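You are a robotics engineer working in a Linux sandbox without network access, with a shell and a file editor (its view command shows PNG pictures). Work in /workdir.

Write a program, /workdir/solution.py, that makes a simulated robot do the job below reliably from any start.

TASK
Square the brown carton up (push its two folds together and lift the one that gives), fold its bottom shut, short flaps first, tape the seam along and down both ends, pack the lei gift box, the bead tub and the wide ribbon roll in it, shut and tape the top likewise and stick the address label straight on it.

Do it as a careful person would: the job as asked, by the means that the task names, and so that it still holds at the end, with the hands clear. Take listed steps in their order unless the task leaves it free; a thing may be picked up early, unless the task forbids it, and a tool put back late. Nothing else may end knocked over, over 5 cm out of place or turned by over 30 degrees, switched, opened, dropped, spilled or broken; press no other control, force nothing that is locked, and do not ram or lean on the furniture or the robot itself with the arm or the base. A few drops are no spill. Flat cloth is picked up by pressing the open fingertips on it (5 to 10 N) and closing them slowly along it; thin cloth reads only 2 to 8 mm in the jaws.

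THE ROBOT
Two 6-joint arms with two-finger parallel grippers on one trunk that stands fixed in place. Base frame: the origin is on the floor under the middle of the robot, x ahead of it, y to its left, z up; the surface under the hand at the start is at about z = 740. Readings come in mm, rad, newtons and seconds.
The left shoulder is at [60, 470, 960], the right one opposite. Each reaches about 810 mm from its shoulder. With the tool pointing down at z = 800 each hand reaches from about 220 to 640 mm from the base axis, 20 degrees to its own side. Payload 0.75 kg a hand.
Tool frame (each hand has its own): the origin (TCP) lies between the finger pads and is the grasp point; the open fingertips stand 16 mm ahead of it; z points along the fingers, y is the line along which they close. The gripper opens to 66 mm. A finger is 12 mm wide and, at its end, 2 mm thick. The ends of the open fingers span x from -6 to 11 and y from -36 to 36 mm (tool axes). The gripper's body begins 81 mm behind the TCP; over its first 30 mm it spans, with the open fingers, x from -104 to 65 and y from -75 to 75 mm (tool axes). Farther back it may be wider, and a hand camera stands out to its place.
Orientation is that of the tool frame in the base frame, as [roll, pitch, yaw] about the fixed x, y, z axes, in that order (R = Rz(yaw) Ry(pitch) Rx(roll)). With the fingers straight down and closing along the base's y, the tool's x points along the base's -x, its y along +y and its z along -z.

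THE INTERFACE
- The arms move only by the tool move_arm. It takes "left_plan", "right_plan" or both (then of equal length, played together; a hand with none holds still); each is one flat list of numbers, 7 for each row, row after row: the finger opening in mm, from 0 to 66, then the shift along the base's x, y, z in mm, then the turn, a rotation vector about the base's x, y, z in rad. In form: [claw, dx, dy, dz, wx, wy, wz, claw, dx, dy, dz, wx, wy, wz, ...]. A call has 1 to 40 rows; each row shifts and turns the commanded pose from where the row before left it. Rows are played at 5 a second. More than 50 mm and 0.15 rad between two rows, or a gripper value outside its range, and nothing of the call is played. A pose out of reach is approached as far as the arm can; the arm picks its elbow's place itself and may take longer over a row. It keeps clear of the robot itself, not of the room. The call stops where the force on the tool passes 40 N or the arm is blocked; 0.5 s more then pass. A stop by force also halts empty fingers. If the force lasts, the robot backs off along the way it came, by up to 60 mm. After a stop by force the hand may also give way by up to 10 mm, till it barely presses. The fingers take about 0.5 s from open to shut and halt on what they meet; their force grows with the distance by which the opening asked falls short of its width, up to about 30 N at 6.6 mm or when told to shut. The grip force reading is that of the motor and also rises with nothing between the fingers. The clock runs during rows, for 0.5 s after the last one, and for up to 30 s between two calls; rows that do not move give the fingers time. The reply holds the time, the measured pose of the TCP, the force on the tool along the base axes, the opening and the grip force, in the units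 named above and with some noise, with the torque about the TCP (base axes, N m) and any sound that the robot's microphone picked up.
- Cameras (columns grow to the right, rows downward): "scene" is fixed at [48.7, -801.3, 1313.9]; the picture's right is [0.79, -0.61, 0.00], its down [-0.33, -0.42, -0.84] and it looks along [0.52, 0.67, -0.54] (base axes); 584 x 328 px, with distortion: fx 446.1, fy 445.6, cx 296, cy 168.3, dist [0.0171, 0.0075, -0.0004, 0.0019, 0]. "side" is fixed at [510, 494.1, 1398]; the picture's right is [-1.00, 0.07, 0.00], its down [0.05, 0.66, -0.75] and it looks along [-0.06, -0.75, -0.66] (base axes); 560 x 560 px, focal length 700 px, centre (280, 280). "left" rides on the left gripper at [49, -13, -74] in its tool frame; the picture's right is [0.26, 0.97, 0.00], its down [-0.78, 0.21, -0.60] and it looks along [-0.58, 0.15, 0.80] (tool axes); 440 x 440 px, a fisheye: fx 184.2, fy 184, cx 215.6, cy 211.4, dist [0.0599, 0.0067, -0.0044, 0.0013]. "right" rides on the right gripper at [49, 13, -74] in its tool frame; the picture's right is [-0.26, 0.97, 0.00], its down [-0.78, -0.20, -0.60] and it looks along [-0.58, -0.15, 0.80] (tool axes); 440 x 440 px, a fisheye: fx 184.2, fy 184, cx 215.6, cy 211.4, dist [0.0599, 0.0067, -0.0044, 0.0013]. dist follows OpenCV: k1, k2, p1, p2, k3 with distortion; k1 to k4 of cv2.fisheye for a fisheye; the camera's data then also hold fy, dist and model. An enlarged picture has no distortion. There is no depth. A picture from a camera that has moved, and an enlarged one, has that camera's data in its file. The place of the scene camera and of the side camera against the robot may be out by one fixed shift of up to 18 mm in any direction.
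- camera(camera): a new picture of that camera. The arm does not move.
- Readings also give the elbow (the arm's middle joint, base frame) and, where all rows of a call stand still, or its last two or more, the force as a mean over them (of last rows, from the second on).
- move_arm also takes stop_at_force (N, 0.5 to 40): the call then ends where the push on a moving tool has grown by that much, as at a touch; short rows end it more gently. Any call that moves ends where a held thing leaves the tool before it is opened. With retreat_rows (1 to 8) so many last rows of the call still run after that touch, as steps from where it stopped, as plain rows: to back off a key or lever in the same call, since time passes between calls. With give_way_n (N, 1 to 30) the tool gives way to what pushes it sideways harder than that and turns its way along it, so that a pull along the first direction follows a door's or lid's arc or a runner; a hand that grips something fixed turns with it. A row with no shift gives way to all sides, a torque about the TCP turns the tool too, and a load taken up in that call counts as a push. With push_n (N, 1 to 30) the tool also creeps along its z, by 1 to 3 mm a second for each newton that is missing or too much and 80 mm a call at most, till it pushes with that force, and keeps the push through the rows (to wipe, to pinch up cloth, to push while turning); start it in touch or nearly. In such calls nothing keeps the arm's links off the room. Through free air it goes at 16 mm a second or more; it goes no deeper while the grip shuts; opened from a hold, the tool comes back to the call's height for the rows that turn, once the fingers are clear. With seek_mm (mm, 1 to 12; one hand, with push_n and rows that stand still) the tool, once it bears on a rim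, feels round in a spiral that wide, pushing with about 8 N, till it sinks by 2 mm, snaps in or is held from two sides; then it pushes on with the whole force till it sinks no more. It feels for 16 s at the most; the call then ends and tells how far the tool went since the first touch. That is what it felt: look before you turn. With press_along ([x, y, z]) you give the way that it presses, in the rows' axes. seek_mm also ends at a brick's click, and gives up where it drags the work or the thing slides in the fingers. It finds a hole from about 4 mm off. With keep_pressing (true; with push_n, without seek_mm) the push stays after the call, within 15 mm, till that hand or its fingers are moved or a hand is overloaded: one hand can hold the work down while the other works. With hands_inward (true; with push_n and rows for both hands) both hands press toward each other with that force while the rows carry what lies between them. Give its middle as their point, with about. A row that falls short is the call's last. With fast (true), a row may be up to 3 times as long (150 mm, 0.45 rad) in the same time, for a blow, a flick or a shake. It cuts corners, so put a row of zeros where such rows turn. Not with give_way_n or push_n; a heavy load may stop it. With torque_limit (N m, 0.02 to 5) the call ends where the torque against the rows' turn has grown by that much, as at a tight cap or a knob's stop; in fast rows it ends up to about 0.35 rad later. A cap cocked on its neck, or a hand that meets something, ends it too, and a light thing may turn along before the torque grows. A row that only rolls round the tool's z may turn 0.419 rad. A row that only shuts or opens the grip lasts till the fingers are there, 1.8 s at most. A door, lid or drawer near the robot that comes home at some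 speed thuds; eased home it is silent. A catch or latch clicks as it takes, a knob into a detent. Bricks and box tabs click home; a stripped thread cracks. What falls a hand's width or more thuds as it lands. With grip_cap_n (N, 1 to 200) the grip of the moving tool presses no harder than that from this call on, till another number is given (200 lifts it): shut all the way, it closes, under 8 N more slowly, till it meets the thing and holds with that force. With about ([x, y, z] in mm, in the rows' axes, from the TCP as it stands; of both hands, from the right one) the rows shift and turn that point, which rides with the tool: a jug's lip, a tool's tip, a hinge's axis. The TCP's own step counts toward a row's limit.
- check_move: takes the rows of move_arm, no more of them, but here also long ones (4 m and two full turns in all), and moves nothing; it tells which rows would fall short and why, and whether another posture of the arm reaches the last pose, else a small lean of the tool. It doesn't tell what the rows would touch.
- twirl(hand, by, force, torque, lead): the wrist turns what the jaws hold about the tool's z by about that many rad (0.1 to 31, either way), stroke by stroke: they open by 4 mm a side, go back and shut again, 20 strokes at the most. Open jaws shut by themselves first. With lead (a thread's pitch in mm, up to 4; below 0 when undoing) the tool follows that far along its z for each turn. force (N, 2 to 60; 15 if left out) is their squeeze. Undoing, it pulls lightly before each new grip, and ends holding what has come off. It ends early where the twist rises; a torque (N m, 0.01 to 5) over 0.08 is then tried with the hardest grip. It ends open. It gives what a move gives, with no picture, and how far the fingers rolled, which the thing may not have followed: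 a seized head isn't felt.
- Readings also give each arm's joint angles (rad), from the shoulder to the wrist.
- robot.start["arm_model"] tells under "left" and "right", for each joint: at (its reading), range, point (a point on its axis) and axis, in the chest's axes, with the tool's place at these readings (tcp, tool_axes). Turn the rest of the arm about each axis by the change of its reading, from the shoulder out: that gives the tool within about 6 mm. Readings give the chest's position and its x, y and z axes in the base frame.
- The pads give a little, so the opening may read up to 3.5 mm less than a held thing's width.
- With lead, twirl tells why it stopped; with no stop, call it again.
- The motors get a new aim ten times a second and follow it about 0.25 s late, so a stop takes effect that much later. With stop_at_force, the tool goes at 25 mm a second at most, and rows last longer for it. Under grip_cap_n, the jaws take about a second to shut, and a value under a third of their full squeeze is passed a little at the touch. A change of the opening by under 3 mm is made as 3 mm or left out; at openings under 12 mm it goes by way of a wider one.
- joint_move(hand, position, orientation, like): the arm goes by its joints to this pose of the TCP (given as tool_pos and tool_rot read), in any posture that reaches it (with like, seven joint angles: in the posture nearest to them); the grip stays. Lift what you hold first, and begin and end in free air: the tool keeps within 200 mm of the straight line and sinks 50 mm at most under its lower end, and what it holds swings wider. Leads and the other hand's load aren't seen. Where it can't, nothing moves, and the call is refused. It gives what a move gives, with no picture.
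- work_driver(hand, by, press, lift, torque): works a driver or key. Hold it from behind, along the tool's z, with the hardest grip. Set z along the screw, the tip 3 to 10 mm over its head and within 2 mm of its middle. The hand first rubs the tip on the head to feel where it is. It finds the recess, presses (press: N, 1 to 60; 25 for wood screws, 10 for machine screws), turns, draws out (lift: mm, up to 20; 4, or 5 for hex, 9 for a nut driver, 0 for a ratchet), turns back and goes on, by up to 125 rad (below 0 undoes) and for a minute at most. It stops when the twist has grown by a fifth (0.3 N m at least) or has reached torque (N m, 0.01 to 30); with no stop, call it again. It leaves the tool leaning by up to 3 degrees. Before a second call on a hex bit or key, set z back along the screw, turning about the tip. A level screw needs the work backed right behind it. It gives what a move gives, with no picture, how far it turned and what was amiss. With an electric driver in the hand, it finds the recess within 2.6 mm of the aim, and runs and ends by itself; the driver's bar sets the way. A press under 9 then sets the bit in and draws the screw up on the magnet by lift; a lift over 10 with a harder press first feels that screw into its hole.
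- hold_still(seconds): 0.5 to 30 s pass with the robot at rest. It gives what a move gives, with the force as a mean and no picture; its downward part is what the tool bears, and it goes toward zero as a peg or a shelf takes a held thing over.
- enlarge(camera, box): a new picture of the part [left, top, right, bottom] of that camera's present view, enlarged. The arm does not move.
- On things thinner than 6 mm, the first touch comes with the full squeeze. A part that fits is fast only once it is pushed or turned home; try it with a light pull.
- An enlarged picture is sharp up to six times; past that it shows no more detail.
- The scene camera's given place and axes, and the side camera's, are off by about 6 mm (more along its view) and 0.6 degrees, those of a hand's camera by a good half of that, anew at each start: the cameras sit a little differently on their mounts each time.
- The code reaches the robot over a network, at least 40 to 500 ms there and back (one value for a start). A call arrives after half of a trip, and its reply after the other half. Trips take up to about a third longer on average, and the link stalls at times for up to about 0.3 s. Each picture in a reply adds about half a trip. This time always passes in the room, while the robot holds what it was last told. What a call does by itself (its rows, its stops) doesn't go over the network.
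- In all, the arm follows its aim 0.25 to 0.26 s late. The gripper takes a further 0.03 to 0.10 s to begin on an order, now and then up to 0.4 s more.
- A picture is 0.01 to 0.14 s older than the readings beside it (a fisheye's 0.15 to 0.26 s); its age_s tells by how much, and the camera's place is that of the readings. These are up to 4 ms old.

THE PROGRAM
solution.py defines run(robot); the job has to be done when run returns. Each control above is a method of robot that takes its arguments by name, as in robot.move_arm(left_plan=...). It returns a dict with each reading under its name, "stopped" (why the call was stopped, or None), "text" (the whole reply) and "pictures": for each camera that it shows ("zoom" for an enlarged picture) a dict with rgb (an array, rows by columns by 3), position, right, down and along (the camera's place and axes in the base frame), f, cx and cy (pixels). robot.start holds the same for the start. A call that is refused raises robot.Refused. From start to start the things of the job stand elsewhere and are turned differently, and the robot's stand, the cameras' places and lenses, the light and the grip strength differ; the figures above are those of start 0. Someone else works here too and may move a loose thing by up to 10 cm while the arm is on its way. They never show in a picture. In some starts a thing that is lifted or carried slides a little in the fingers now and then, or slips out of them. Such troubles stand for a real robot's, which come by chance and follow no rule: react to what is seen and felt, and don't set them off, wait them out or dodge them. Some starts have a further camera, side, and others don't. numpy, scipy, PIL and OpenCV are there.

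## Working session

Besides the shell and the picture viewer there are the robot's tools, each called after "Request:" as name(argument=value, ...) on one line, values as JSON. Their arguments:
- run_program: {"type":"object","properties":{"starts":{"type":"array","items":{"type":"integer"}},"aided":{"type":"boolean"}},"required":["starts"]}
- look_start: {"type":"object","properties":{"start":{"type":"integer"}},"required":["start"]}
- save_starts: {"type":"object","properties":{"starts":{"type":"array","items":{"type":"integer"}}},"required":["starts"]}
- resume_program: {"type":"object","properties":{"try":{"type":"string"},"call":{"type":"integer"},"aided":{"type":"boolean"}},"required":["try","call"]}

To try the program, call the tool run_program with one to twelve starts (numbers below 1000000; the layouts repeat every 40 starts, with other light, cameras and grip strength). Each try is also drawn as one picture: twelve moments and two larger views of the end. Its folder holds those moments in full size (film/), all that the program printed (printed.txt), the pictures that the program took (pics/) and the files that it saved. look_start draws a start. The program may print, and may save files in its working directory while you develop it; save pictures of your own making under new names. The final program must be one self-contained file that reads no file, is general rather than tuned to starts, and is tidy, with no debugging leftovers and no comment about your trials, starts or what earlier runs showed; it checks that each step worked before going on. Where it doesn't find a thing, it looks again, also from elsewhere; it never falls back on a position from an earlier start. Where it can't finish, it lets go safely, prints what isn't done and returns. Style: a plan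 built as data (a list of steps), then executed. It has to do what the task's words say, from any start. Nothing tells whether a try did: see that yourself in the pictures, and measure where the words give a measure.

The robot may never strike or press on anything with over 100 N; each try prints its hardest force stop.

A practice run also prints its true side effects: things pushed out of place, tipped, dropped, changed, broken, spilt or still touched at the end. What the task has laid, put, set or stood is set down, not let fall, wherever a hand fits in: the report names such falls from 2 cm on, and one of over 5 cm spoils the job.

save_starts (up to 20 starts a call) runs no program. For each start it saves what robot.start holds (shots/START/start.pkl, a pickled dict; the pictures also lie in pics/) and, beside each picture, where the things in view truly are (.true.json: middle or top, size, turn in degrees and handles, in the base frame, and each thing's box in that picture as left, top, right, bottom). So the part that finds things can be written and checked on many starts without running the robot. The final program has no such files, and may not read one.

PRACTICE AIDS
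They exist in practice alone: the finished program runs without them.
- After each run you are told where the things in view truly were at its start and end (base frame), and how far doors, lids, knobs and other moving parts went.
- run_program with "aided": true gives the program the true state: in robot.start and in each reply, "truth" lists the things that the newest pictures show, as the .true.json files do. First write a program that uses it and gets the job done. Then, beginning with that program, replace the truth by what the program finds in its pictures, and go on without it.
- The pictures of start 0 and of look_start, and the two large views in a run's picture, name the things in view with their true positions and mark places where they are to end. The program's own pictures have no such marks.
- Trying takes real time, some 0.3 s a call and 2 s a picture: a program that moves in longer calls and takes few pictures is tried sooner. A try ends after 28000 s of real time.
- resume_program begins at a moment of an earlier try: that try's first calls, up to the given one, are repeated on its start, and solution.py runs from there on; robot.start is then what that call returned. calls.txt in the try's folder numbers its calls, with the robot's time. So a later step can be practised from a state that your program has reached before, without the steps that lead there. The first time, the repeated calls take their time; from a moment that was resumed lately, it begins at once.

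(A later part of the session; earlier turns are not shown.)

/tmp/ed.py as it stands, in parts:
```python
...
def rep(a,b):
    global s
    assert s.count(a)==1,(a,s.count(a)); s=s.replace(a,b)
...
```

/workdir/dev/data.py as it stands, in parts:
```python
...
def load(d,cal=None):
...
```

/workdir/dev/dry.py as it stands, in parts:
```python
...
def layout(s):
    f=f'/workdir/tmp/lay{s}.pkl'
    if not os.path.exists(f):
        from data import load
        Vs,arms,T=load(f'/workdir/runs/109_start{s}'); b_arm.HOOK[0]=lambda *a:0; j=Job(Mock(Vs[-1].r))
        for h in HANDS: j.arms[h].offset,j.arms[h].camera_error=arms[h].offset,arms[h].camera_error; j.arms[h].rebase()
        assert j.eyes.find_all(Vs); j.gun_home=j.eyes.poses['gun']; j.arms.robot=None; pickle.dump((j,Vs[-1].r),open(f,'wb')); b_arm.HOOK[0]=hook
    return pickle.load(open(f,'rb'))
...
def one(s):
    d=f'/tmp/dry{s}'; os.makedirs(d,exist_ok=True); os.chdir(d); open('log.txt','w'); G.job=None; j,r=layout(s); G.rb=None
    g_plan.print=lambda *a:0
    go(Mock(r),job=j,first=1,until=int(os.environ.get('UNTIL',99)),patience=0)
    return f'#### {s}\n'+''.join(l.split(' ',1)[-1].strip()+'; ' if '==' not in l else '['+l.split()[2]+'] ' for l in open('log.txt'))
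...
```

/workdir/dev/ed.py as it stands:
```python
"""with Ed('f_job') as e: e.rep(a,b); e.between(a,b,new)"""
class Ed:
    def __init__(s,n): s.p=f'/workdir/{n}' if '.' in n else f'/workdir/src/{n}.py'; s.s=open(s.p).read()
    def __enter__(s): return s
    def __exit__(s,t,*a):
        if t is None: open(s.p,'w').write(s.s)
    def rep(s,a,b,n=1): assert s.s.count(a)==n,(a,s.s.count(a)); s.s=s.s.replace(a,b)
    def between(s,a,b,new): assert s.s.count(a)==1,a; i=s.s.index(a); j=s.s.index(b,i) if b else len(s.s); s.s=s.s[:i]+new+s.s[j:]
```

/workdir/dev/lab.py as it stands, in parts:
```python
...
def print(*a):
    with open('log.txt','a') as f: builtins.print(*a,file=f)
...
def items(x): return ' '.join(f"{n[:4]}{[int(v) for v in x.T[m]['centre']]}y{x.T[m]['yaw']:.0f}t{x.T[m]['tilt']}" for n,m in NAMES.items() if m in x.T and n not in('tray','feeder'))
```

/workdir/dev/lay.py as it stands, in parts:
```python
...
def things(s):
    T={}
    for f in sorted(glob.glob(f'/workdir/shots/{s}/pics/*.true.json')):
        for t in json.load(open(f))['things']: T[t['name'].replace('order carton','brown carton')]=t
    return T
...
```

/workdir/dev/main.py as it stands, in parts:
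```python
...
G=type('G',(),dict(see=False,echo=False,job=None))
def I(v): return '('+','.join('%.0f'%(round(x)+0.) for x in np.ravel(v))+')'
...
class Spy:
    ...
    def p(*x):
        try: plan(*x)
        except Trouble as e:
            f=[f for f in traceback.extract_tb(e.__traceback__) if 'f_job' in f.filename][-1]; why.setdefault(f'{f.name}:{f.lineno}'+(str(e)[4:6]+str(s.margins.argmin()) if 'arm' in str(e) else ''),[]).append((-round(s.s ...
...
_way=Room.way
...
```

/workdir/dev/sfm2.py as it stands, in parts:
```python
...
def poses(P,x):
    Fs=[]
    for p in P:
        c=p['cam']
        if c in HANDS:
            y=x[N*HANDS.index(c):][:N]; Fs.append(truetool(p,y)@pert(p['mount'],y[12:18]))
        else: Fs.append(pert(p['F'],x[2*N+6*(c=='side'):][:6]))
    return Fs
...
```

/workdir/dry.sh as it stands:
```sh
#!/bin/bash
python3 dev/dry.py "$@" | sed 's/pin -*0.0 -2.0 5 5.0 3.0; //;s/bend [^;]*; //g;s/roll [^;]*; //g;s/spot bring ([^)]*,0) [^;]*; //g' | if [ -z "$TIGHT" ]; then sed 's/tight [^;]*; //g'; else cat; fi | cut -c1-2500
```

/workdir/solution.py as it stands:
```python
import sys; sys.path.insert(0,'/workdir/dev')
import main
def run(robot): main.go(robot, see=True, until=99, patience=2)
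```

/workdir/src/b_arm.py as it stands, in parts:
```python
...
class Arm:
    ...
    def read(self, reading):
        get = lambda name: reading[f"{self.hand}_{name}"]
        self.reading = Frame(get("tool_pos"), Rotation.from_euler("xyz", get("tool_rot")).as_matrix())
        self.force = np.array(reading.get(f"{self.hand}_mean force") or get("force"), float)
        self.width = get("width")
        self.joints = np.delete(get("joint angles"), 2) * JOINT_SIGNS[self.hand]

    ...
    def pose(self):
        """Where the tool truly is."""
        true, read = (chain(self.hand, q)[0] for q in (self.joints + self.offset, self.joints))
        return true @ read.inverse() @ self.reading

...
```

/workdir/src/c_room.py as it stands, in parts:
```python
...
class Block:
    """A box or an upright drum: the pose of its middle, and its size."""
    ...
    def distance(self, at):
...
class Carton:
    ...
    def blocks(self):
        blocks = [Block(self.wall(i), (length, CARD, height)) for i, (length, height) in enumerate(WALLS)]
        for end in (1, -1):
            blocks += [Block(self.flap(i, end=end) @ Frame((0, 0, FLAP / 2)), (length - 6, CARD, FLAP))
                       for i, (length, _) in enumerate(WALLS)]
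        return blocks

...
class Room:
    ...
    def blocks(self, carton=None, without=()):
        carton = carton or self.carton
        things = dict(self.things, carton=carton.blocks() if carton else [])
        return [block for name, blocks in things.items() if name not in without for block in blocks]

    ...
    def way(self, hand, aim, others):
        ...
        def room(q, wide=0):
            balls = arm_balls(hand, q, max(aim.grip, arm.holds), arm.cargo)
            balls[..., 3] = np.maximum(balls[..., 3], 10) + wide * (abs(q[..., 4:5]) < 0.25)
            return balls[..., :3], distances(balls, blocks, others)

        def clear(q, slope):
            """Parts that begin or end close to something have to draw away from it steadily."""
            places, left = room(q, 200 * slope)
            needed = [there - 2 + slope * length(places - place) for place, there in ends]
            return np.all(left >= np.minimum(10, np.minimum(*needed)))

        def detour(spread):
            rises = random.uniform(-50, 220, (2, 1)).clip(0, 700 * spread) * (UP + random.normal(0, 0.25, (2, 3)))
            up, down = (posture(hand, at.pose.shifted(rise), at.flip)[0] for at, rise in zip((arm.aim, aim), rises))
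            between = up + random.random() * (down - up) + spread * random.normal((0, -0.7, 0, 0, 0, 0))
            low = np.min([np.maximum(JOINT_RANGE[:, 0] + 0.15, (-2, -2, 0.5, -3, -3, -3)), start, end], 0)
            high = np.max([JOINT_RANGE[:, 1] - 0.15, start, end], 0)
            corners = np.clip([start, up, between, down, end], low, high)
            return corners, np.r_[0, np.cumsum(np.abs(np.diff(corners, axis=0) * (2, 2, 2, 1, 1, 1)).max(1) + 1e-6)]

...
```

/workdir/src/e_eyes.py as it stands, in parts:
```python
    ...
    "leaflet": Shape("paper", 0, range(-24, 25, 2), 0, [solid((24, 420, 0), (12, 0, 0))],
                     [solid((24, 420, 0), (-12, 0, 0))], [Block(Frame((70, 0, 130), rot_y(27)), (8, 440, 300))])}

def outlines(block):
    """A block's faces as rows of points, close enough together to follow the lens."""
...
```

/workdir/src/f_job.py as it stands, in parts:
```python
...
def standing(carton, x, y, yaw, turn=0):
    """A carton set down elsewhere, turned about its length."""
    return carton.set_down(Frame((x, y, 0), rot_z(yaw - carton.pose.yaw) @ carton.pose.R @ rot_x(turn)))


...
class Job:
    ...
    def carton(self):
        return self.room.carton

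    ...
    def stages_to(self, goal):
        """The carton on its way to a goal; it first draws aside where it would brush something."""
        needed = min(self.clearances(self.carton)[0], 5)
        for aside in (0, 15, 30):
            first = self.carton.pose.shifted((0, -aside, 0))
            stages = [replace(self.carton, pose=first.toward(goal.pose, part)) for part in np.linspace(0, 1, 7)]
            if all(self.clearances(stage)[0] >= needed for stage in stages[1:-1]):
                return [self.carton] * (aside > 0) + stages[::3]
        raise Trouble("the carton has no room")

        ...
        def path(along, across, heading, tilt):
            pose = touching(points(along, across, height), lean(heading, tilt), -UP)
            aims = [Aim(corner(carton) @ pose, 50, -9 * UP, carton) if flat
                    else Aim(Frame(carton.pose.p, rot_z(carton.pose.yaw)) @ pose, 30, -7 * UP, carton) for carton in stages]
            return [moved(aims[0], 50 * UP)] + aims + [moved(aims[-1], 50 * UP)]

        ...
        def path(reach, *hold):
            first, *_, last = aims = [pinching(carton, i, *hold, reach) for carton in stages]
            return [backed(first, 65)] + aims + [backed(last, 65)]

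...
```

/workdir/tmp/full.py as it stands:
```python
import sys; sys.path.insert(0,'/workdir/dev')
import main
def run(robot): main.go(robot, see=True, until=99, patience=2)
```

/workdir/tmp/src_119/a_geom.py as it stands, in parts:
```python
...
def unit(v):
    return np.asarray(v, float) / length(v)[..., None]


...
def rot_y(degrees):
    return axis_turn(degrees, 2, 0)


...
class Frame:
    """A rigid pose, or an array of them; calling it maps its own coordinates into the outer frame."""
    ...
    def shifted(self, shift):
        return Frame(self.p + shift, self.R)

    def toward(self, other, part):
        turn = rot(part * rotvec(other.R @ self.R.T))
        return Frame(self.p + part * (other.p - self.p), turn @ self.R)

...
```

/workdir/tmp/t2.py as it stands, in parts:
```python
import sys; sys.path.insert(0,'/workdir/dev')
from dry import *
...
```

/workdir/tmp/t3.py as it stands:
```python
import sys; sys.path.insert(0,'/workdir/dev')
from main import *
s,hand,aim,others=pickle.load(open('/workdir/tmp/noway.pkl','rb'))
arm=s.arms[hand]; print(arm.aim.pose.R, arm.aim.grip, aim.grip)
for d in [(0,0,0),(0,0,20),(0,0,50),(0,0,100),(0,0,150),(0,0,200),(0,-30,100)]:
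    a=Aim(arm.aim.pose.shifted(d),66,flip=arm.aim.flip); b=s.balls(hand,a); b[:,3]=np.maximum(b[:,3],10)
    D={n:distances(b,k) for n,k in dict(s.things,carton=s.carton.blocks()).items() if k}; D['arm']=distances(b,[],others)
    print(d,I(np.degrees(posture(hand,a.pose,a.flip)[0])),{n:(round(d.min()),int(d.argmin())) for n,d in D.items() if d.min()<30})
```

```bash
cd /workdir && PYTHONPATH=dev python3 - <<'E'
from ed import *
with Ed('c_room') as e:
    e.rep("""            rises = random.uniform(-50, 220, (2, 1)).clip(0, 700 * spread) * (UP + random.normal(0, 0.25, (2, 3)))
""","""            slants = random.normal(0, random.choice((0.25, 2 * spread)), (2, 3))
            rises = random.uniform(-50, 220, (2, 1)).clip(0, 700 * spread) * unit(UP + slants)
""")
E
cat >> tmp/t3.py <<'E'
import main
t=time.time(); q=main._way(s,hand,aim,others); print(len(q),time.time()-t)
E
python3 tmp/t3.py | tail -1; time ./dry.sh 0 11
```

```text
(0, -30, 100) (58,-40,152,137,-48,-97) {'robot': (14, 58)}
#### 0
[1] [2] spot bring (445,-270,-106,1) s0.0 0s; [3] spot bring (400,-200,-90,1) s3.4 2s; noway right (258,-315,861) (64,-12,159,103,-34,-47) {'robot': (14, 60), 'arm': (14, 60)}; noway right (283,-293,1039) (38,-33,129,0,54,0) {}; TROUBLE the right arm finds no free way ['stand_on_end:460', 'bring:282', 'find_carton:315', 'look_at:111', 'travel:288', 'way:90', 'way:277']; ABORT; 
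#### 11
[1] [2] spot bring (455,-270,-105,1) s0.0 1s; [3] spot bring (460,-275,-80,1) s2.6 2s; spot carry (350,-200,-62) s2.5 8s; [4] lag 0.0 0.0; lag 0.0 0.0; [5] spot bring (360,-200,-53,1) s2.8 22s; [6] lag 0.0; [7] cam (322,-85,169) (97,30,0,220); [8] spot bring (340,-200,-80,1) s0.7 4s; spot carry (380,-275,-70) s4.4 5s; spot carry (380,-275,-70) s4.0 2s; near to left ['carry', 'approach'] {'gift box': (15, 35)}; [9] spot bring (380,-210,-41,1) s2.0 6s; [10] packed True; [11] packed True; [12] packed True; [13] spot bring (390,-200,-56,1) s1.2 2s; lag 0.0 0.0; lag 0.0 0.0; [14] [15] lag 0.0; [16] cam (322,-85,169) (94,30,0,220); [17] light 100.0 50.0; [18] [19] [20] [21] END t1343 08:51; Traceback (most recent call last):
  File "/workdir/tmp/t3.py", line 10, in <module>
    t=time.time(); q=main._way(s,hand,aim,others); print(len(q),time.time()-t)
                     ~~~~~~~~~^^^^^^^^^^^^^^^^^^^
  File "/workdir/src/c_room.py", line 277, in way
    raise Trouble(f"the {hand} arm finds no free way")
b_arm.Trouble: the right arm finds no free way

real	1m44.667s
user	1m59.976s
sys	0m0.422s
```

```bash
cd /workdir && PYTHONPATH=dev python3 - <<'E'
from ed import *
with Ed('c_room') as e:
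    e.rep("np.all(left >= np.minimum(10, np.minimum(*needed)))","np.all(left >= np.minimum(10 if slope else 0, np.minimum(*needed)))")
E
python3 tmp/t3.py | tail -1; time ./dry.sh 0 4 6 10 13 15
```

```text
41 5.383681774139404
#### 0
[1] [2] spot bring (445,-270,-106,1) s0.0 0s; [3] spot bring (400,-200,-90,1) s3.4 2s; spot carry (350,-160,-56) s1.5 9s; [4] lag 0.0 0.0; lag 0.0 0.0; [5] spot bring (360,-170,-50,1) s1.1 41s; [6] lag 0.0; [7] cam (322,-85,169) (100,30,0,220); [8] spot bring (340,-175,-80,1) s0.7 3s; spot carry (340,-250,-80) s2.9 4s; spot carry (400,-250,-80) s1.7 2s; [9] spot bring (380,-180,-50,1) s2.6 8s; [10] spot bring (400,-240,-53,1) s1.5 4s; packed True; [11] packed True; [12] packed True; [13] spot bring (390,-190,-53,1) s1.3 3s; lag 0.0 0.0; lag 0.0 0.0; [14] [15] lag 0.0; [16] cam (322,-85,169) (97,30,0,220); [17] light 100.0 50.0; [18] [19] [20] [21] END t1426 08:55; 
#### 4
[1] [2] spot bring (475,-180,-110,1) s4.9 17s; [3] {'keep_free:136': (291, (-104, '(498,-116,-110,0)')), 'stages_to:198': (229, (-3, '(440,-250,-80,1)')), 'carry_plan:434ri2': (47, (-104, '(400,-125,-60,1)')), 'carry_plan:434le2': (105, (-103, '(400,-175,-110,1)')), 'carry_plan:434le0': (20, (-114, '(440,-300,-100,1)')), 'carry_plan:434ri0': (2, (-119, '(440,-275,-50,1)'))}; TROUBLE there is no free place on the table ['stand_on_end:460', 'bring:278', 'spot:80', 'best_spot:241']; ABORT; 
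#### 6
[1] [2] spot bring (450,-230,-106,1) s4.6 16s; [3] spot bring (420,-150,-80,1) s1.2 4s; spot carry (390,-160,-65) s1.5 10s; [4] lag 0.0 0.0; lag 0.0 0.0; [5] spot bring (360,-170,-50,1) s1.1 33s; [6] lag 0.0; [7] cam (322,-85,169) (100,30,0,220); [8] spot bring (340,-175,-80,1) s0.7 4s; spot carry (380,-275,-70) s2.7 5s; spot carry (380,-275,-70) s2.4 1s; [9] spot bring (350,-250,-41,1) s1.9 8s; [10] spot bring (430,-260,-53,1) s1.5 11s; packed True; [11] packed True; [12] packed True; [13] spot bring (390,-190,-53,1) s1.2 3s; lag 0.0 0.0; lag 0.0 0.0; [14] [15] lag 0.0; [16] cam (322,-85,169) (97,30,0,220); [17] light 100.0 50.0; [18] [19] [20] [21] END t1410 08:55; 
#### 10
[1] [2] spot bring (435,-230,-102,1) s7.5 20s; [3] spot bring (400,-175,-80,1) s1.3 4s; spot carry (350,-160,-59) s1.3 7s; [4] lag 0.0 0.0; lag 0.0 0.0; [5] spot bring (360,-170,-50,1) s1.1 33s; [6] lag 0.0; [7] cam (322,-85,169) (100,30,0,220); [8] spot bring (360,-200,-70,1) s0.5 6s; spot carry (380,-175,-70) s1.5 3s; spot carry (380,-175,-70) s1.3 1s; [9] spot bring (360,-140,-44,1) s1.5 7s; [10] spot bring (390,-190,-53,1) s1.2 5s; packed True; [11] packed True; [12] packed True; [13] lag 0.0 0.0; lag 0.0 0.0; [14] [15] lag 0.0; [16] cam (322,-85,169) (97,30,0,220); [17] light 100.0 50.0; [18] [19] [20] [21] END t1460 08:57; 
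#### 13
[1] [2] spot bring (455,-250,-67,1) s0.0 1s; spot bring (420,-280,-110,1) s7.8 6s; [3] spot bring (440,-225,-90,1) s2.1 2s; spot carry (390,-150,-65) s1.6 6s; [4] lag 0.0 0.0; lag 0.0 0.0; [5] spot bring (400,-150,-47,1) s1.4 20s; [6] lag 0.0; [7] cam (322,-85,169) (103,30,0,220); [8] spot bring (360,-200,-90,1) s0.6 2s; spot carry (360,-225,-80) s2.5 2s; spot carry (380,-200,-80) s1.7 2s; [9] spot bring (420,-140,-47,1) s1.3 3s; [10] spot bring (440,-240,-56,1) s1.5 3s; packed True; [11] packed True; [12] packed True; [13] spot bring (410,-180,-56,1) s1.3 2s; lag 0.0 0.0; lag 0.0 0.0; [14] [15] lag 0.0; [16] cam (322,-85,169) (94,30,0,220); [17] light 100.0 50.0; [18] [19] [20] [21] END t1446 08:57; 
#### 15
[1] [2] spot bring (485,-190,-110,1) s3.1 11s; [3] spot bring (420,-200,-90,1) s0.7 2s; spot carry (390,-150,-65) s1.4 6s; [4] lag 0.0 0.0; lag 0.0 0.0; [5] spot bring (400,-150,-47,1) s1.3 28s; [6] lag 0.0; [7] cam (322,-85,169) (103,30,0,220); [8] spot bring (380,-150,-70,1) s0.5 2s; spot carry (380,-225,-70) s1.5 2s; spot carry (380,-225,-70) s1.3 1s; [9] spot bring (410,-190,-41,1) s2.3 4s; [10] spot bring (410,-220,-56,1) s1.3 8s; packed True; [11] packed True; [12] packed True; [13] lag 0.0 0.0; lag 0.0 0.0; [14] spot bring (410,-160,-50,1) s2.2 25s; [15] lag 0.0; [16] cam (322,-85,169) (100,30,0,220); [17] light 100.0 50.0; [18] [19] [20] [21] END t1495 08:59; 
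real	6m27.405s
user	10m51.470s
sys	0m0.656s
```

```bash
cd /workdir && tail -4 /tmp/dry4/log.txt | cut -c1-60; cat > tmp/t3.py <<'E'
import sys,glob; sys.path.insert(0,'/workdir/dev')
from main import *
f=max(glob.glob('/tmp/dry4/ck_*.pkl'),key=os.path.getmtime); k,j,_=pickle.load(open(f,'rb'))
c=j.carton; print(c.pose.p,c.pose.yaw,c.angle)
def cl(c):
    edges = np.concatenate([outlines(block)[2] for block in c.blocks()])
    return {n:round(min(b.distance(edges).min() for b in bl)) for n,bl in j.room.things.items() if bl and n not in('table','carton')}
print(cl(c)); print({n:(I(p.p),I(p.yaw)) for n,p in j.eyes.poses.items()})
g=standing(c,440,-250,-80)
for part in np.linspace(0,1,7): print(cl(replace(c,pose=c.pose.toward(g.pose,part))))
E
python3 tmp/t3.py
```

```text
37 == 3 stand it bottom up t361 08:53
37 {'keep_free:136': (291, (-104, '(498,-116,-110,0)')), 'st
37 TROUBLE there is no free place on the table ['stand_on_en
37 ABORT
[ 498.4 -115.7  817.9] -110.00000000000001 85
{'robot': 164, 'gun': 371, 'label': 64, 'gift box': 69, 'bead tub': 144, 'ribbon roll': 185, 'leaflet': -1, 'tray': 43, 'others': 421}
{'carton': ('(341,-143,746)', '(-109)'), 'gun': ('(420,-680,769)', '(0)'), 'label': ('(528,141,815)', '(13)'), 'gift box': ('(330,127,763)', '(179)'), 'bead tub': ('(376,199,767)', '(0)'), 'ribbon roll': ('(292,204,764)', '(0)'), 'table': ('(188,-268,740)', '(0)'), 'leaflet': ('(600,-188,740)', '(10)')}
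{'robot': 164, 'gun': 371, 'label': 64, 'gift box': 69, 'bead tub': 144, 'ribbon roll': 185, 'leaflet': -1, 'tray': 43, 'others': 421}
{'robot': 160, 'gun': 358, 'label': 92, 'gift box': 91, 'bead tub': 168, 'ribbon roll': 197, 'leaflet': -4, 'tray': 73, 'others': 406}
{'robot': 157, 'gun': 341, 'label': 118, 'gift box': 121, 'bead tub': 197, 'ribbon roll': 215, 'leaflet': -3, 'tray': 104, 'others': 392}
{'robot': 154, 'gun': 322, 'label': 141, 'gift box': 153, 'bead tub': 229, 'ribbon roll': 239, 'leaflet': -3, 'tray': 136, 'others': 379}
{'robot': 153, 'gun': 302, 'label': 161, 'gift box': 185, 'bead tub': 261, 'ribbon roll': 267, 'leaflet': -3, 'tray': 167, 'others': 368}
{'robot': 134, 'gun': 277, 'label': 177, 'gift box': 211, 'bead tub': 288, 'ribbon roll': 298, 'leaflet': 17, 'tray': 191, 'others': 358}
{'robot': 116, 'gun': 252, 'label': 189, 'gift box': 233, 'bead tub': 310, 'ribbon roll': 327, 'leaflet': 40, 'tray': 209, 'others': 348}
```

```bash
cd /workdir && grep -n "def strains" -A3 tmp/src_119/c_room.py; grep -h "spot" runs/119_start4/log.txt | head -5; PYTHONPATH=dev python3 - <<'E'
from ed import *
with Ed('e_eyes') as e:
    e.rep("[Block(Frame((70, 0, 130), rot_y(27)), (8, 440, 300))]","[Block(Frame((111, 0, 109), rot_y(27)), (100, 440, 300))]")
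with Ed('f_job') as e:
    e.rep("""        for aside in (0, 15, 30):
            first = self.carton.pose.shifted((0, -aside, 0))
""","""        for aside in ((0, 0, 0), (0, -15, 0), (0, -30, 0), (-30, 0, 0)):
            first = self.carton.pose.shifted(aside)
""")
    e.rep("[self.carton] * (aside > 0)","[self.carton] * any(aside)")
E
python3 - <<'E'
s=open('/workdir/dev/dry.py').read()
s=s.replace("j,r=layout(s); G.rb=None","j,r=layout(s); G.rb=None; j.eyes.put('leaflet',j.eyes.poses['leaflet'])")
open('/workdir/dev/dry.py','w').write(s)
E
time UNTIL=5 ./dry.sh 4 39
```

```text
157:    def strains(self, margins, enough=12):
158-        return (np.maximum(1 - margins / enough, 0) ** 2).sum(-1) + 99 * (margins.min(-1) < self.LEAST)
159-
160-    def allow(self, margin, what):
115    spot bring (343,-143,-109,0) s0.0 0s
115    spot bring (475,-170,-110,1) s5.0 14s
128    spot bring (475,-171,-109,0) s3.2 1s
172    spot bring (340,-150,-90,1) s2.7 4s
186    spot bring (336,-151,-90,0) s0.3 0s
#### 4
[1] [2] spot bring (460,-220,-86,1) s8.3 6s; [3] spot carry (360,-160,-59) s1.4 7s; [4] lag 0.0 0.0; lag 0.0 0.0; END t463 09:02; 
#### 39
[1] [2] spot bring (430,-280,-102,1) s6.4 14s; [3] spot bring (400,-275,-70,1) s2.4 4s; spot carry (340,-170,-59) s1.5 11s; [4] lag 0.0 0.0; lag 0.0 0.0; END t532 09:03; 
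real	0m44.153s
user	1m2.300s
sys	0m0.413s
```

```bash
cd /workdir && sed -i 's/patience=2/patience=4/' tmp/full.py && cp tmp/full.py solution.py && rm -rf tmp/src_120 && cp -r src tmp/src_120
```

```text
(no output)
```

Request:
run_program(starts=[0,1,2,3,4,5,6,7,9,11,12,13], aided=true)

```text
start 0: the program ran to its end; ended at 1903 s after 844 calls; force stops 0; side effects: none; picture: runs/120_start0/film.png
truly, at the start (base frame, mm): brown carton middle [479.0, -214.0, 742.0], turned -106.0 degrees; lei gift box middle [385.0, 120.0, 763.0], turned -3.0 degrees; brown carton inside top [436.0, -202.0, 818.0], turned -106.0 degrees; bead tub middle [337.0, 49.0, 767.0], turned -5.0 degrees; wide ribbon roll middle [419.0, 42.0, 764.0], turned -15.0 degrees; address label middle [539.0, 20.0, 815.0], turned -90.0 degrees; brown carton back top flap middle [523.0, -383.0, 751.0], turned to 0.0 degrees (shut 90.0, open 0.0); brown carton back wall middle [438.0, -358.0, 751.0], turned to 178.0 degrees (shut 90.0, open 0.0); brown carton right top flap middle [510.0, -415.0, 744.0], turned to -0.0 degrees (shut 90.0, open 0.0); brown carton right wall middle [428.0, -392.0, 744.0], turned to 2.0 degrees (shut 90.0, open 0.0); brown carton back bottom flap middle [352.0, -334.0, 751.0], turned to 0.0 degrees (shut 90.0, open 0.0); order tray middle [382.0, 80.0, 746.0], turned -5.0 degrees; brown carton right bottom flap middle [346.0, -369.0, 744.0], turned to -0.0 degrees (shut 90.0, open 0.0); brown carton front top flap middle [564.0, -239.0, 742.0], turned to 0.0 degrees (shut 90.0, open 0.0); brown carton left top flap middle [570.0, -204.0, 748.0], turned to 0.0 degrees (shut 90.0, open 0.0); brown carton left wall middle [489.0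, -180.0, 748.0], turned to 2.0 degrees (shut 90.0, open 0.0)
truly, at the end (base frame, mm): brown carton middle [446.0, -139.0, 792.0], turned -53.0 degrees; lei gift box middle [385.0, -191.0, 762.0], turned 38.0 degrees; brown carton inside top [385.0, -185.0, 748.0], turned -53.0 degrees; bead tub middle [364.0, -205.0, 804.0], turned -150.0 degrees; wide ribbon roll middle [413.0, -170.0, 801.0], turned -38.0 degrees; address label middle [411.0, -167.0, 845.0], turned -142.0 degrees; brown carton right top flap middle [430.0, -245.0, 838.0], turned to 92.2 degrees (shut 90.0, open 0.0); brown carton right wall middle [453.0, -275.0, 792.0], turned to 89.1 degrees (shut 90.0, open 0.0); red tape gun middle [454.0, -619.0, 769.0], turned 0.0 degrees; brown carton back top flap middle [355.0, -211.0, 843.0], turned to 90.3 degrees (shut 90.0, open 0.0); brown carton back wall middle [325.0, -234.0, 792.0], turned to 90.9 degrees (shut 90.0, open 0.0); brown carton front top flap middle [416.0, -162.0, 843.0], turned to 90.4 degrees (shut 90.0, open 0.0); order tray middle [382.0, 80.0, 746.0], turned -5.0 degrees; brown carton back bottom flap middle [355.0, -211.0, 742.0], turned to 90.0 degrees (shut 90.0, open 0.0); brown carton left top flap middle [341.0, -127.0, 838.0], turned to 92.1 degrees (shut 90.0, open 0.0); brown carton front bottom flap middle [416.0, -162.0, 742.0], turned to 90.0 degrees (shut 90.0, open 0.0)
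truly, parts that move: brown carton back top flap turns from 90 (shut) to 0 (open) degrees: 0 at the start, -21.8 to 90.5 on the way, 90.3 at the end; brown carton back wall turns from 90 (shut) to 0 (open) degrees: 178 at the start, 49.6 to 178 on the way, 90.9 at the end; brown carton right top flap turns from 90 (shut) to 0 (open) degrees: -0 at the start, -0 to 155.3 on the way, 92.2 at the end; brown carton right wall turns from 90 (shut) to 0 (open) degrees: 2 at the start, 2 to 130.4 on the way, 89.1 at the end; brown carton back bottom flap turns from 90 (shut) to 0 (open) degrees: 0 at the start, -0.5 to 90.5 on the way, 90 at the end; brown carton right bottom flap turns from 90 (shut) to 0 (open) degrees: -0 at the start, -1.9 to 153.9 on the way, 89.7 at the end; brown carton front top flap turns from 90 (shut) to 0 (open) degrees: 0 at the start, -88.3 to 90.5 on the way, 90.4 at the end; brown carton left top flap turns from 90 (shut) to 0 (open) degrees: 0 at the start, 0 to 153.8 on the way, 92.1 at the end

start 1: the program ran to its end; ended at 1832 s after 858 calls; force stops 0; side effects: none; picture: runs/120_start1/film.png
truly, at the start (base frame, mm): lei gift box middle [406.0, 129.0, 763.0], turned -95.0 degrees; brown carton inside top [432.0, -130.0, 818.0], turned -111.0 degrees; bead tub middle [336.0, 180.0, 767.0], turned -97.0 degrees; wide ribbon roll middle [326.0, 99.0, 764.0], turned -107.0 degrees; address label middle [549.0, 123.0, 815.0], turned -85.0 degrees; order tray middle [366.0, 134.0, 746.0], turned -97.0 degrees; label feeder middle [575.0, 125.0, 777.0], turned -85.0 degrees; brown carton left bottom flap middle [408.0, -82.0, 748.0], turned to 0.0 degrees (shut 90.0, open 0.0); brown carton front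 bottom flap middle [391.0, -113.0, 742.0], turned to 0.0 degrees (shut 90.0, open 0.0); brown carton back bottom flap middle [337.0, -253.0, 751.0], turned to 0.0 degrees (shut 90.0, open 0.0); brown carton right bottom flap middle [328.0, -287.0, 744.0], turned to -0.0 degrees (shut 90.0, open 0.0); brown carton left wall middle [487.0, -113.0, 748.0], turned to 2.0 degrees (shut 90.0, open 0.0); brown carton back wall middle [420.0, -285.0, 751.0], turned to 178.0 degrees (shut 90.0, open 0.0); brown carton right wall middle [407.0, -318.0, 744.0], turned to 2.0 degrees (shut 90.0, open 0.0); brown carton left top flap middle [566.0, -144.0, 748.0], turned to 0.0 degrees (shut 90.0, open 0.0)
truly, at the end (base frame, mm): brown carton middle [411.0, -125.0, 792.0], turned -52.0 degrees; lei gift box middle [355.0, -176.0, 762.0], turned -141.0 degrees; brown carton inside top [350.0, -172.0, 748.0], turned -52.0 degrees; bead tub middle [332.0, -193.0, 804.0], turned -118.0 degrees; address label middle [382.0, -154.0, 845.0], turned -142.0 degrees; red tape gun middle [443.0, -500.0, 769.0], turned 7.0 degrees; brown carton right top flap middle [396.0, -232.0, 839.0], turned to 90.0 degrees (shut 90.0, open 0.0); brown carton right wall middle [419.0, -262.0, 792.0], turned to 88.6 degrees (shut 90.0, open 0.0); brown carton back top flap middle [322.0, -198.0, 843.0], turned to 90.2 degrees (shut 90.0, open 0.0); order tray middle [366.0, 134.0, 746.0], turned -97.0 degrees; brown carton back wall middle [292.0, -221.0, 792.0], turned to 91.4 degrees (shut 90.0, open 0.0); brown carton right bottom flap middle [396.0, -232.0, 745.0], turned to 89.7 degrees (shut 90.0, open 0.0); brown carton front top flap middle [381.0, -148.0, 843.0], turned to 90.3 degrees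 (shut 90.0, open 0.0); label feeder middle [575.0, 125.0, 777.0], turned -84.0 degrees; brown carton back bottom flap middle [322.0, -198.0, 742.0], turned to 90.0 degrees (shut 90.0, open 0.0); brown carton left top flap middle [307.0, -114.0, 839.0], turned to 90.0 degrees (shut 90.0, open 0.0)
truly, parts that move: brown carton left bottom flap turns from 90 (shut) to 0 (open) degrees: 0 at the start, 0 to 149.5 on the way, 89.7 at the end; brown carton front bottom flap turns from 90 (shut) to 0 (open) degrees: 0 at the start, -4.2 to 90.3 on the way, 90 at the end; brown carton back bottom flap turns from 90 (shut) to 0 (open) degrees: 0 at the start, -8.6 to 90.4 on the way, 90 at the end; brown carton right bottom flap turns from 90 (shut) to 0 (open) degrees: -0 at the start, -0 to 152.1 on the way, 89.7 at the end; brown carton left wall turns from 90 (shut) to 0 (open) degrees: 2 at the start, 2 to 128.6 on the way, 88.6 at the end; brown carton back wall turns from 90 (shut) to 0 (open) degrees: 178 at the start, 51.4 to 178 on the way, 91.4 at the end; brown carton right wall turns from 90 (shut) to 0 (open) degrees: 2 at the start, 2 to 128.6 on the way, 88.6 at the end; brown carton left top flap turns from 90 (shut) to 0 (open) degrees: 0 at the start, 0 to 147.5 on the way, 90 at the end

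start 2: the program ran to its end; ended at 1710 s after 781 calls; force stops 0; side effects: order gun is still touched; picture: runs/120_start2/film.png
truly, at the start (base frame, mm): brown carton middle [445.0, -125.0, 742.0], turned -90.0 degrees; lei gift box middle [400.0, 144.0, 763.0], turned -115.0 degrees; brown carton inside top [400.0, -125.0, 818.0], turned -90.0 degrees; bead tub middle [352.0, 215.0, 767.0], turned -117.0 degrees; wide ribbon roll middle [315.0, 142.0, 764.0], turned -127.0 degrees; address label middle [539.0, 120.0, 815.0], turned -90.0 degrees; order tray middle [364.0, 162.0, 746.0], turned -117.0 degrees; label feeder middle [565.0, 120.0, 777.0], turned -90.0 degrees; brown carton left bottom flap middle [360.0, -90.0, 748.0], turned to 0.0 degrees (shut 90.0, open 0.0); brown carton front bottom flap middle [356.0, -125.0, 742.0], turned to 0.0 degrees (shut 90.0, open 0.0); brown carton left wall middle [445.0, -90.0, 748.0], turned to 2.0 degrees (shut 90.0, open 0.0); brown carton back bottom flap middle [356.0, -275.0, 751.0], turned to 0.0 degrees (shut 90.0, open 0.0); brown carton left top flap middle [530.0, -90.0, 748.0], turned to 0.0 degrees (shut 90.0, open 0.0); brown carton back wall middle [445.0, -275.0, 751.0], turned to 178.0 degrees (shut 90.0, open 0.0); brown carton front top flap middle [534.0, -125.0, 742.0], turned to 0.0 degrees (shut 90.0, open 0.0); brown carton back top flap middle [534.0, -275.0, 751.0], turned to 0.0 degrees (shut 90.0, open 0.0)
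truly, at the end (base frame, mm): brown carton middle [452.0, -143.0, 792.0], turned -53.0 degrees; lei gift box middle [396.0, -189.0, 763.0], turned -142.0 degrees; brown carton inside top [391.0, -189.0, 748.0], turned -53.0 degrees; bead tub middle [372.0, -211.0, 805.0], turned 69.0 degrees; wide ribbon roll middle [416.0, -174.0, 802.0], turned 135.0 degrees; address label middle [539.0, 120.0, 815.0], turned -90.0 degrees; red tape gun middle [609.0, -466.0, 769.0], turned 129.0 degrees; brown carton left top flap middle [348.0, -131.0, 837.0], turned to 93.1 degrees (shut 90.0, open 0.0); brown carton front top flap middle [428.0, -162.0, 866.0], turned to 53.1 degrees (shut 90.0, open 0.0); brown carton back top flap middle [355.0, -220.0, 867.0], turned to 51.2 degrees (shut 90.0, open 0.0); brown carton left wall middle [324.0, -101.0, 792.0], turned to 88.8 degrees (shut 90.0, open 0.0); brown carton right wall middle [459.0, -280.0, 792.0], turned to 88.8 degrees (shut 90.0, open 0.0); brown carton right top flap middle [435.0, -250.0, 838.0], turned to 91.6 degrees (shut 90.0, open 0.0); brown carton left bottom flap middle [348.0, -131.0, 746.0], turned to 89.9 degrees (shut 90.0, open 0.0); brown carton back wall middle [331.0, -238.0, 792.0], turned to 91.2 degrees (shut 90.0, open 0.0); carton leaflet middle [745.0, -200.0, 873.0], turned -90.0 degrees
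truly, parts that move: brown carton left bottom flap turns from 90 (shut) to 0 (open) degrees: 0 at the start, -0.1 to 155.7 on the way, 89.9 at the end; brown carton front bottom flap turns from 90 (shut) to 0 (open) degrees: 0 at the start, -5.8 to 90.5 on the way, 90.2 at the end; brown carton left wall turns from 90 (shut) to 0 (open) degrees: 2 at the start, 2 to 128.5 on the way, 88.8 at the end; brown carton back bottom flap turns from 90 (shut) to 0 (open) degrees: 0 at the start, -11.2 to 90.4 on the way, 90.2 at the end; brown carton left top flap turns from 90 (shut) to 0 (open) degrees: 0 at the start, 0 to 156.9 on the way, 93.1 at the end; brown carton back wall turns from 90 (shut) to 0 (open) degrees: 178 at the start, 51.5 to 178 on the way, 91.2 at the end; brown carton front top flap turns from 90 (shut) to 0 (open) degrees: 0 at the start, -89 to 90.5 on the way, 53.1 at the end; brown carton back top flap turns from 90 (shut) to 0 (open) degrees: 0 at the start, -21.7 to 89.5 on the way, 51.2 at the end
tape the top: a move ended early: stopped in row 24 (right hand): the held thing left the tool; the commanded pose is now the measured one
tape the top: a place is out of the right arm's reach
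tape the top: the right arm finds no free way
tape the top: a move ended early: {'right': 'row 1 (row 1: the arm is stretched; short by 7.0 mm and 0.0 rad)'}

start 3: the program ran to its end; ended at 966 s after 465 calls; force stops 0; side effects: none; picture: runs/120_start3/film.png
truly, at the start (base frame, mm): lei gift box middle [455.0, 159.0, 763.0], turned -95.0 degrees; brown carton inside top [433.0, -96.0, 818.0], turned -103.0 degrees; bead tub middle [386.0, 209.0, 767.0], turned -97.0 degrees; wide ribbon roll middle [376.0, 128.0, 764.0], turned -107.0 degrees; address label middle [605.0, 178.0, 815.0], turned -73.0 degrees; brown carton front bottom flap middle [390.0, -86.0, 742.0], turned to 0.0 degrees (shut 90.0, open 0.0); brown carton left bottom flap middle [401.0, -53.0, 748.0], turned to 0.0 degrees (shut 90.0, open 0.0); brown carton back bottom flap middle [356.0, -233.0, 751.0], turned to 0.0 degrees (shut 90.0, open 0.0); brown carton left wall middle [484.0, -72.0, 748.0], turned to 2.0 degrees (shut 90.0, open 0.0); brown carton right bottom flap middle [352.0, -268.0, 744.0], turned to -0.0 degrees (shut 90.0, open 0.0); brown carton back wall middle [443.0, -252.0, 751.0], turned to 178.0 degrees (shut 90.0, open 0.0); brown carton right wall middle [435.0, -287.0, 744.0], turned to 2.0 degrees (shut 90.0, open 0.0); brown carton left top flap middle [567.0, -91.0, 748.0], turned to 0.0 degrees (shut 90.0, open 0.0); brown carton front top flap middle [563.0, -126.0, 742.0], turned to 0.0 degrees (shut 90.0, open 0.0); order tray middle [415.0, 163.0, 746.0], turned -97.0 degrees; brown carton back top flap middle [530.0, -272.0, 751.0], turned to 0.0 degrees (shut 90.0, open 0.0)
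truly, at the end (base frame, mm): brown carton middle [347.0, -199.0, 866.0], turned -47.0 degrees; lei gift box middle [455.0, 159.0, 763.0], turned -95.0 degrees; brown carton inside top [403.0, -146.0, 911.0], turned -47.0 degrees; bead tub middle [386.0, 209.0, 767.0], turned -97.0 degrees; wide ribbon roll middle [376.0, 128.0, 764.0], turned -107.0 degrees; address label middle [605.0, 178.0, 815.0], turned -73.0 degrees; brown carton left bottom flap middle [354.0, -95.0, 911.0], turned to 93.3 degrees (shut 90.0, open 0.0); red tape gun middle [364.0, -640.0, 781.0], turned 9.0 degrees; brown carton back bottom flap middle [435.0, -123.0, 917.0], turned to 90.4 degrees (shut 90.0, open 0.0); brown carton left wall middle [328.0, -66.0, 866.0], turned to 88.0 degrees (shut 90.0, open 0.0); brown carton front bottom flap middle [375.0, -172.0, 917.0], turned to 90.3 degrees (shut 90.0, open 0.0); brown carton back wall middle [463.0, -97.0, 866.0], turned to 92.0 degrees (shut 90.0, open 0.0); brown carton right bottom flap middle [456.0, -201.0, 912.0], turned to 92.5 degrees (shut 90.0, open 0.0); brown carton left top flap middle [328.0, -66.0, 782.0], turned to 0.0 degrees (shut 90.0, open 0.0); brown carton right wall middle [482.0, -229.0, 866.0], turned to 88.0 degrees (shut 90.0, open 0.0); brown carton back top flap middle [462.0, -97.0, 778.0], turned to 1.0 degrees (shut 90.0, open 0.0)
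truly, parts that move: brown carton front bottom flap turns from 90 (shut) to 0 (open) degrees: 0 at the start, -5.9 to 90.4 on the way, 90.3 at the end; brown carton left bottom flap turns from 90 (shut) to 0 (open) degrees: 0 at the start, -0.7 to 156.9 on the way, 93.3 at the end; brown carton back bottom flap turns from 90 (shut) to 0 (open) degrees: 0 at the start, -11.4 to 90.4 on the way, 90.4 at the end; brown carton left wall turns from 90 (shut) to 0 (open) degrees: 2 at the start, 2 to 131.3 on the way, 88 at the end; brown carton right bottom flap turns from 90 (shut) to 0 (open) degrees: -0 at the start, -0 to 154.9 on the way, 92.5 at the end; brown carton back wall turns from 90 (shut) to 0 (open) degrees: 178 at the start, 48.7 to 178 on the way, 92 at the end; brown carton right wall turns from 90 (shut) to 0 (open) degrees: 2 at the start, 2 to 131.3 on the way, 88 at the end; brown carton left top flap turns from 90 (shut) to 0 (open) degrees: 0 at the start, 0 to 0 on the way, 0 at the end
tape the bottom: a move ended early: stopped in row 37 (right hand): the held thing left the tool; the commanded pose is now the measured one
tape the bottom: the gun is not to be seen
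tape the bottom: the gun is not to be seen
tape the bottom: the gun is not to be seen

start 4: the program ran to its end; ended at 904 s after 424 calls; force stops 0; side effects: order gun is still touched; picture: runs/120_start4/film.png
truly, at the start (base frame, mm): brown carton middle [368.0, -68.0, 742.0], turned -109.0 degrees; lei gift box middle [330.0, 128.0, 763.0], turned 180.0 degrees; brown carton inside top [326.0, -54.0, 818.0], turned -109.0 degrees; bead tub middle [374.0, 202.0, 767.0], turned 178.0 degrees; wide ribbon roll middle [292.0, 205.0, 764.0], turned 168.0 degrees; address label middle [526.0, 146.0, 815.0], turned -77.0 degrees; order tray middle [331.0, 168.0, 746.0], turned 178.0 degrees; brown carton left wall middle [380.0, -35.0, 748.0], turned to 2.0 degrees (shut 90.0, open 0.0); brown carton back wall middle [320.0, -210.0, 751.0], turned to 178.0 degrees (shut 90.0, open 0.0); brown carton front bottom flap middle [284.0, -40.0, 742.0], turned to 0.0 degrees (shut 90.0, open 0.0); brown carton left bottom flap middle [299.0, -8.0, 748.0], turned to 0.0 degrees (shut 90.0, open 0.0); brown carton back bottom flap middle [236.0, -182.0, 751.0], turned to 0.0 degrees (shut 90.0, open 0.0); brown carton front top flap middle [453.0, -97.0, 742.0], turned to 0.0 degrees (shut 90.0, open 0.0); brown carton left top flap middle [460.0, -62.0, 748.0], turned to 0.0 degrees (shut 90.0, open 0.0); brown carton back top flap middle [405.0, -239.0, 751.0], turned to 0.0 degrees (shut 90.0, open 0.0); brown carton right wall middle [309.0, -244.0, 744.0], turned to 2.0 degrees (shut 90.0, open 0.0)
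truly, at the end (base frame, mm): brown carton middle [318.0, -222.0, 866.0], turned -52.0 degrees; lei gift box middle [330.0, 128.0, 763.0], turned 180.0 degrees; brown carton inside top [379.0, -174.0, 911.0], turned -52.0 degrees; bead tub middle [374.0, 202.0, 767.0], turned 178.0 degrees; wide ribbon roll middle [292.0, 205.0, 764.0], turned 168.0 degrees; address label middle [526.0, 146.0, 815.0], turned -77.0 degrees; red tape gun middle [516.0, -759.0, 940.0], turned 14.0 degrees; folded teal t-shirt middle [440.0, -925.0, 771.0], turned -89.0 degrees; folded teal t-shirt middle [450.0, -921.0, 750.0], turned -91.0 degrees; order tray middle [331.0, 168.0, 746.0], turned 178.0 degrees; label feeder middle [552.0, 151.0, 777.0], turned -77.0 degrees; teal t-shirt middle [815.0, -756.0, 768.0], its own corners (two of the hem, then the upper outer ends) [[752.0, -738.0, 742.0], [781.0, -825.0, 742.0], [811.0, -852.0, 741.0], [771.0, -674.0, 741.0]], the middle of its top edge [915.0, -777.0, 742.0], 20% lying open; brown carton left wall middle [309.0, -86.0, 866.0], turned to 90.1 degrees (shut 90.0, open 0.0)
truly, parts that move: brown carton left wall turns from 90 (shut) to 0 (open) degrees: 2 at the start, 2 to 133.2 on the way, 90.1 at the end; brown carton back wall turns from 90 (shut) to 0 (open) degrees: 178 at the start, 46.8 to 178 on the way, 89.9 at the end; brown carton front bottom flap turns from 90 (shut) to 0 (open) degrees: 0 at the start, -1.7 to 90.6 on the way, 90.5 at the end; brown carton left bottom flap turns from 90 (shut) to 0 (open) degrees: 0 at the start, -5.6 to 155.4 on the way, 93.6 at the end; brown carton back bottom flap turns from 90 (shut) to 0 (open) degrees: 0 at the start, -5.6 to 90.6 on the way, 90.5 at the end; brown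 carton front top flap turns from 90 (shut) to 0 (open) degrees: 0 at the start, -2.2 to 0.9 on the way, -1.1 at the end; brown carton left top flap turns from 90 (shut) to 0 (open) degrees: 0 at the start, 0 to 1.5 on the way, 1.3 at the end; brown carton back top flap turns from 90 (shut) to 0 (open) degrees: 0 at the start, 0 to 3.5 on the way, 0.6 at the end
tape the bottom: a move ended early: stopped in row 7 (right hand): the held thing left the tool; the commanded pose is now the measured one
tape the bottom: a move ended early: {'left': 'row 1 (row 1: the arm would meet the other arm; short by 3.0 mm and 0.0 rad)'}
tape the bottom: a move ended early: {'right': 'row 2 (row 2: the arm is stretched; short by 11.0 mm and 0.0 rad)'}
tape the bottom: a move ended early: {'right': 'row 1 (row 1: the arm is stretched; short by 7.0 mm and 0.0 rad)'}

start 5: the program ran to its end; ended at 1000 s after 430 calls; force stops 2, the hardest at 48 N; side effects: order gun is still touched; picture: runs/120_start5/film.png
truly, at the start (base frame, mm): brown carton middle [457.0, -86.0, 742.0], turned -90.0 degrees; lei gift box middle [465.0, 178.0, 763.0], turned -91.0 degrees; brown carton inside top [412.0, -86.0, 818.0], turned -90.0 degrees; bead tub middle [393.0, 224.0, 767.0], turned -93.0 degrees; wide ribbon roll middle [388.0, 143.0, 764.0], turned -103.0 degrees; address label middle [596.0, 155.0, 815.0], turned -74.0 degrees; brown carton left bottom flap middle [372.0, -51.0, 748.0], turned to 0.0 degrees (shut 90.0, open 0.0); brown carton front bottom flap middle [368.0, -86.0, 742.0], turned to 0.0 degrees (shut 90.0, open 0.0); brown carton left wall middle [457.0, -51.0, 748.0], turned to 2.0 degrees (shut 90.0, open 0.0); brown carton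 back bottom flap middle [367.0, -236.0, 751.0], turned to 0.0 degrees (shut 90.0, open 0.0); order tray middle [425.0, 181.0, 746.0], turned -93.0 degrees; brown carton back wall middle [456.0, -236.0, 751.0], turned to 178.0 degrees (shut 90.0, open 0.0); brown carton right bottom flap middle [371.0, -271.0, 744.0], turned to -0.0 degrees (shut 90.0, open 0.0); brown carton left top flap middle [542.0, -51.0, 748.0], turned to 0.0 degrees (shut 90.0, open 0.0); brown carton front top flap middle [546.0, -87.0, 742.0], turned to 0.0 degrees (shut 90.0, open 0.0); brown carton right wall middle [456.0, -271.0, 744.0], turned to 2.0 degrees (shut 90.0, open 0.0)
truly, at the end (base frame, mm): brown carton middle [352.0, -191.0, 866.0], turned -49.0 degrees; lei gift box middle [465.0, 178.0, 763.0], turned -91.0 degrees; brown carton inside top [410.0, -141.0, 911.0], turned -49.0 degrees; bead tub middle [393.0, 224.0, 767.0], turned -93.0 degrees; wide ribbon roll middle [388.0, 143.0, 764.0], turned -103.0 degrees; address label middle [596.0, 155.0, 815.0], turned -74.0 degrees; red tape gun middle [457.0, -765.0, 769.0], turned 12.0 degrees; folded teal t-shirt middle [543.0, -897.0, 771.0], turned -90.0 degrees; folded teal t-shirt middle [554.0, -895.0, 750.0], turned -92.0 degrees; order tray middle [425.0, 181.0, 746.0], turned -93.0 degrees; label feeder middle [621.0, 162.0, 777.0], turned -74.0 degrees; brown carton left wall middle [338.0, -59.0, 866.0], turned to 87.4 degrees (shut 90.0, open 0.0); brown carton left bottom flap middle [362.0, -88.0, 912.0], turned to 92.4 degrees (shut 90.0, open 0.0); teal t-shirt middle [915.0, -705.0, 768.0], its own corners (two of the hem, then the upper outer ends) [[852.0, -687.0, 742.0], [881.0, -775.0, 742.0],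 [911.0, -802.0, 741.0], [871.0, -623.0, 741.0]], the middle of its top edge [1015.0, -727.0, 742.0], 20% lying open; brown carton left top flap middle [338.0, -59.0, 782.0], turned to 0.0 degrees (shut 90.0, open 0.0)
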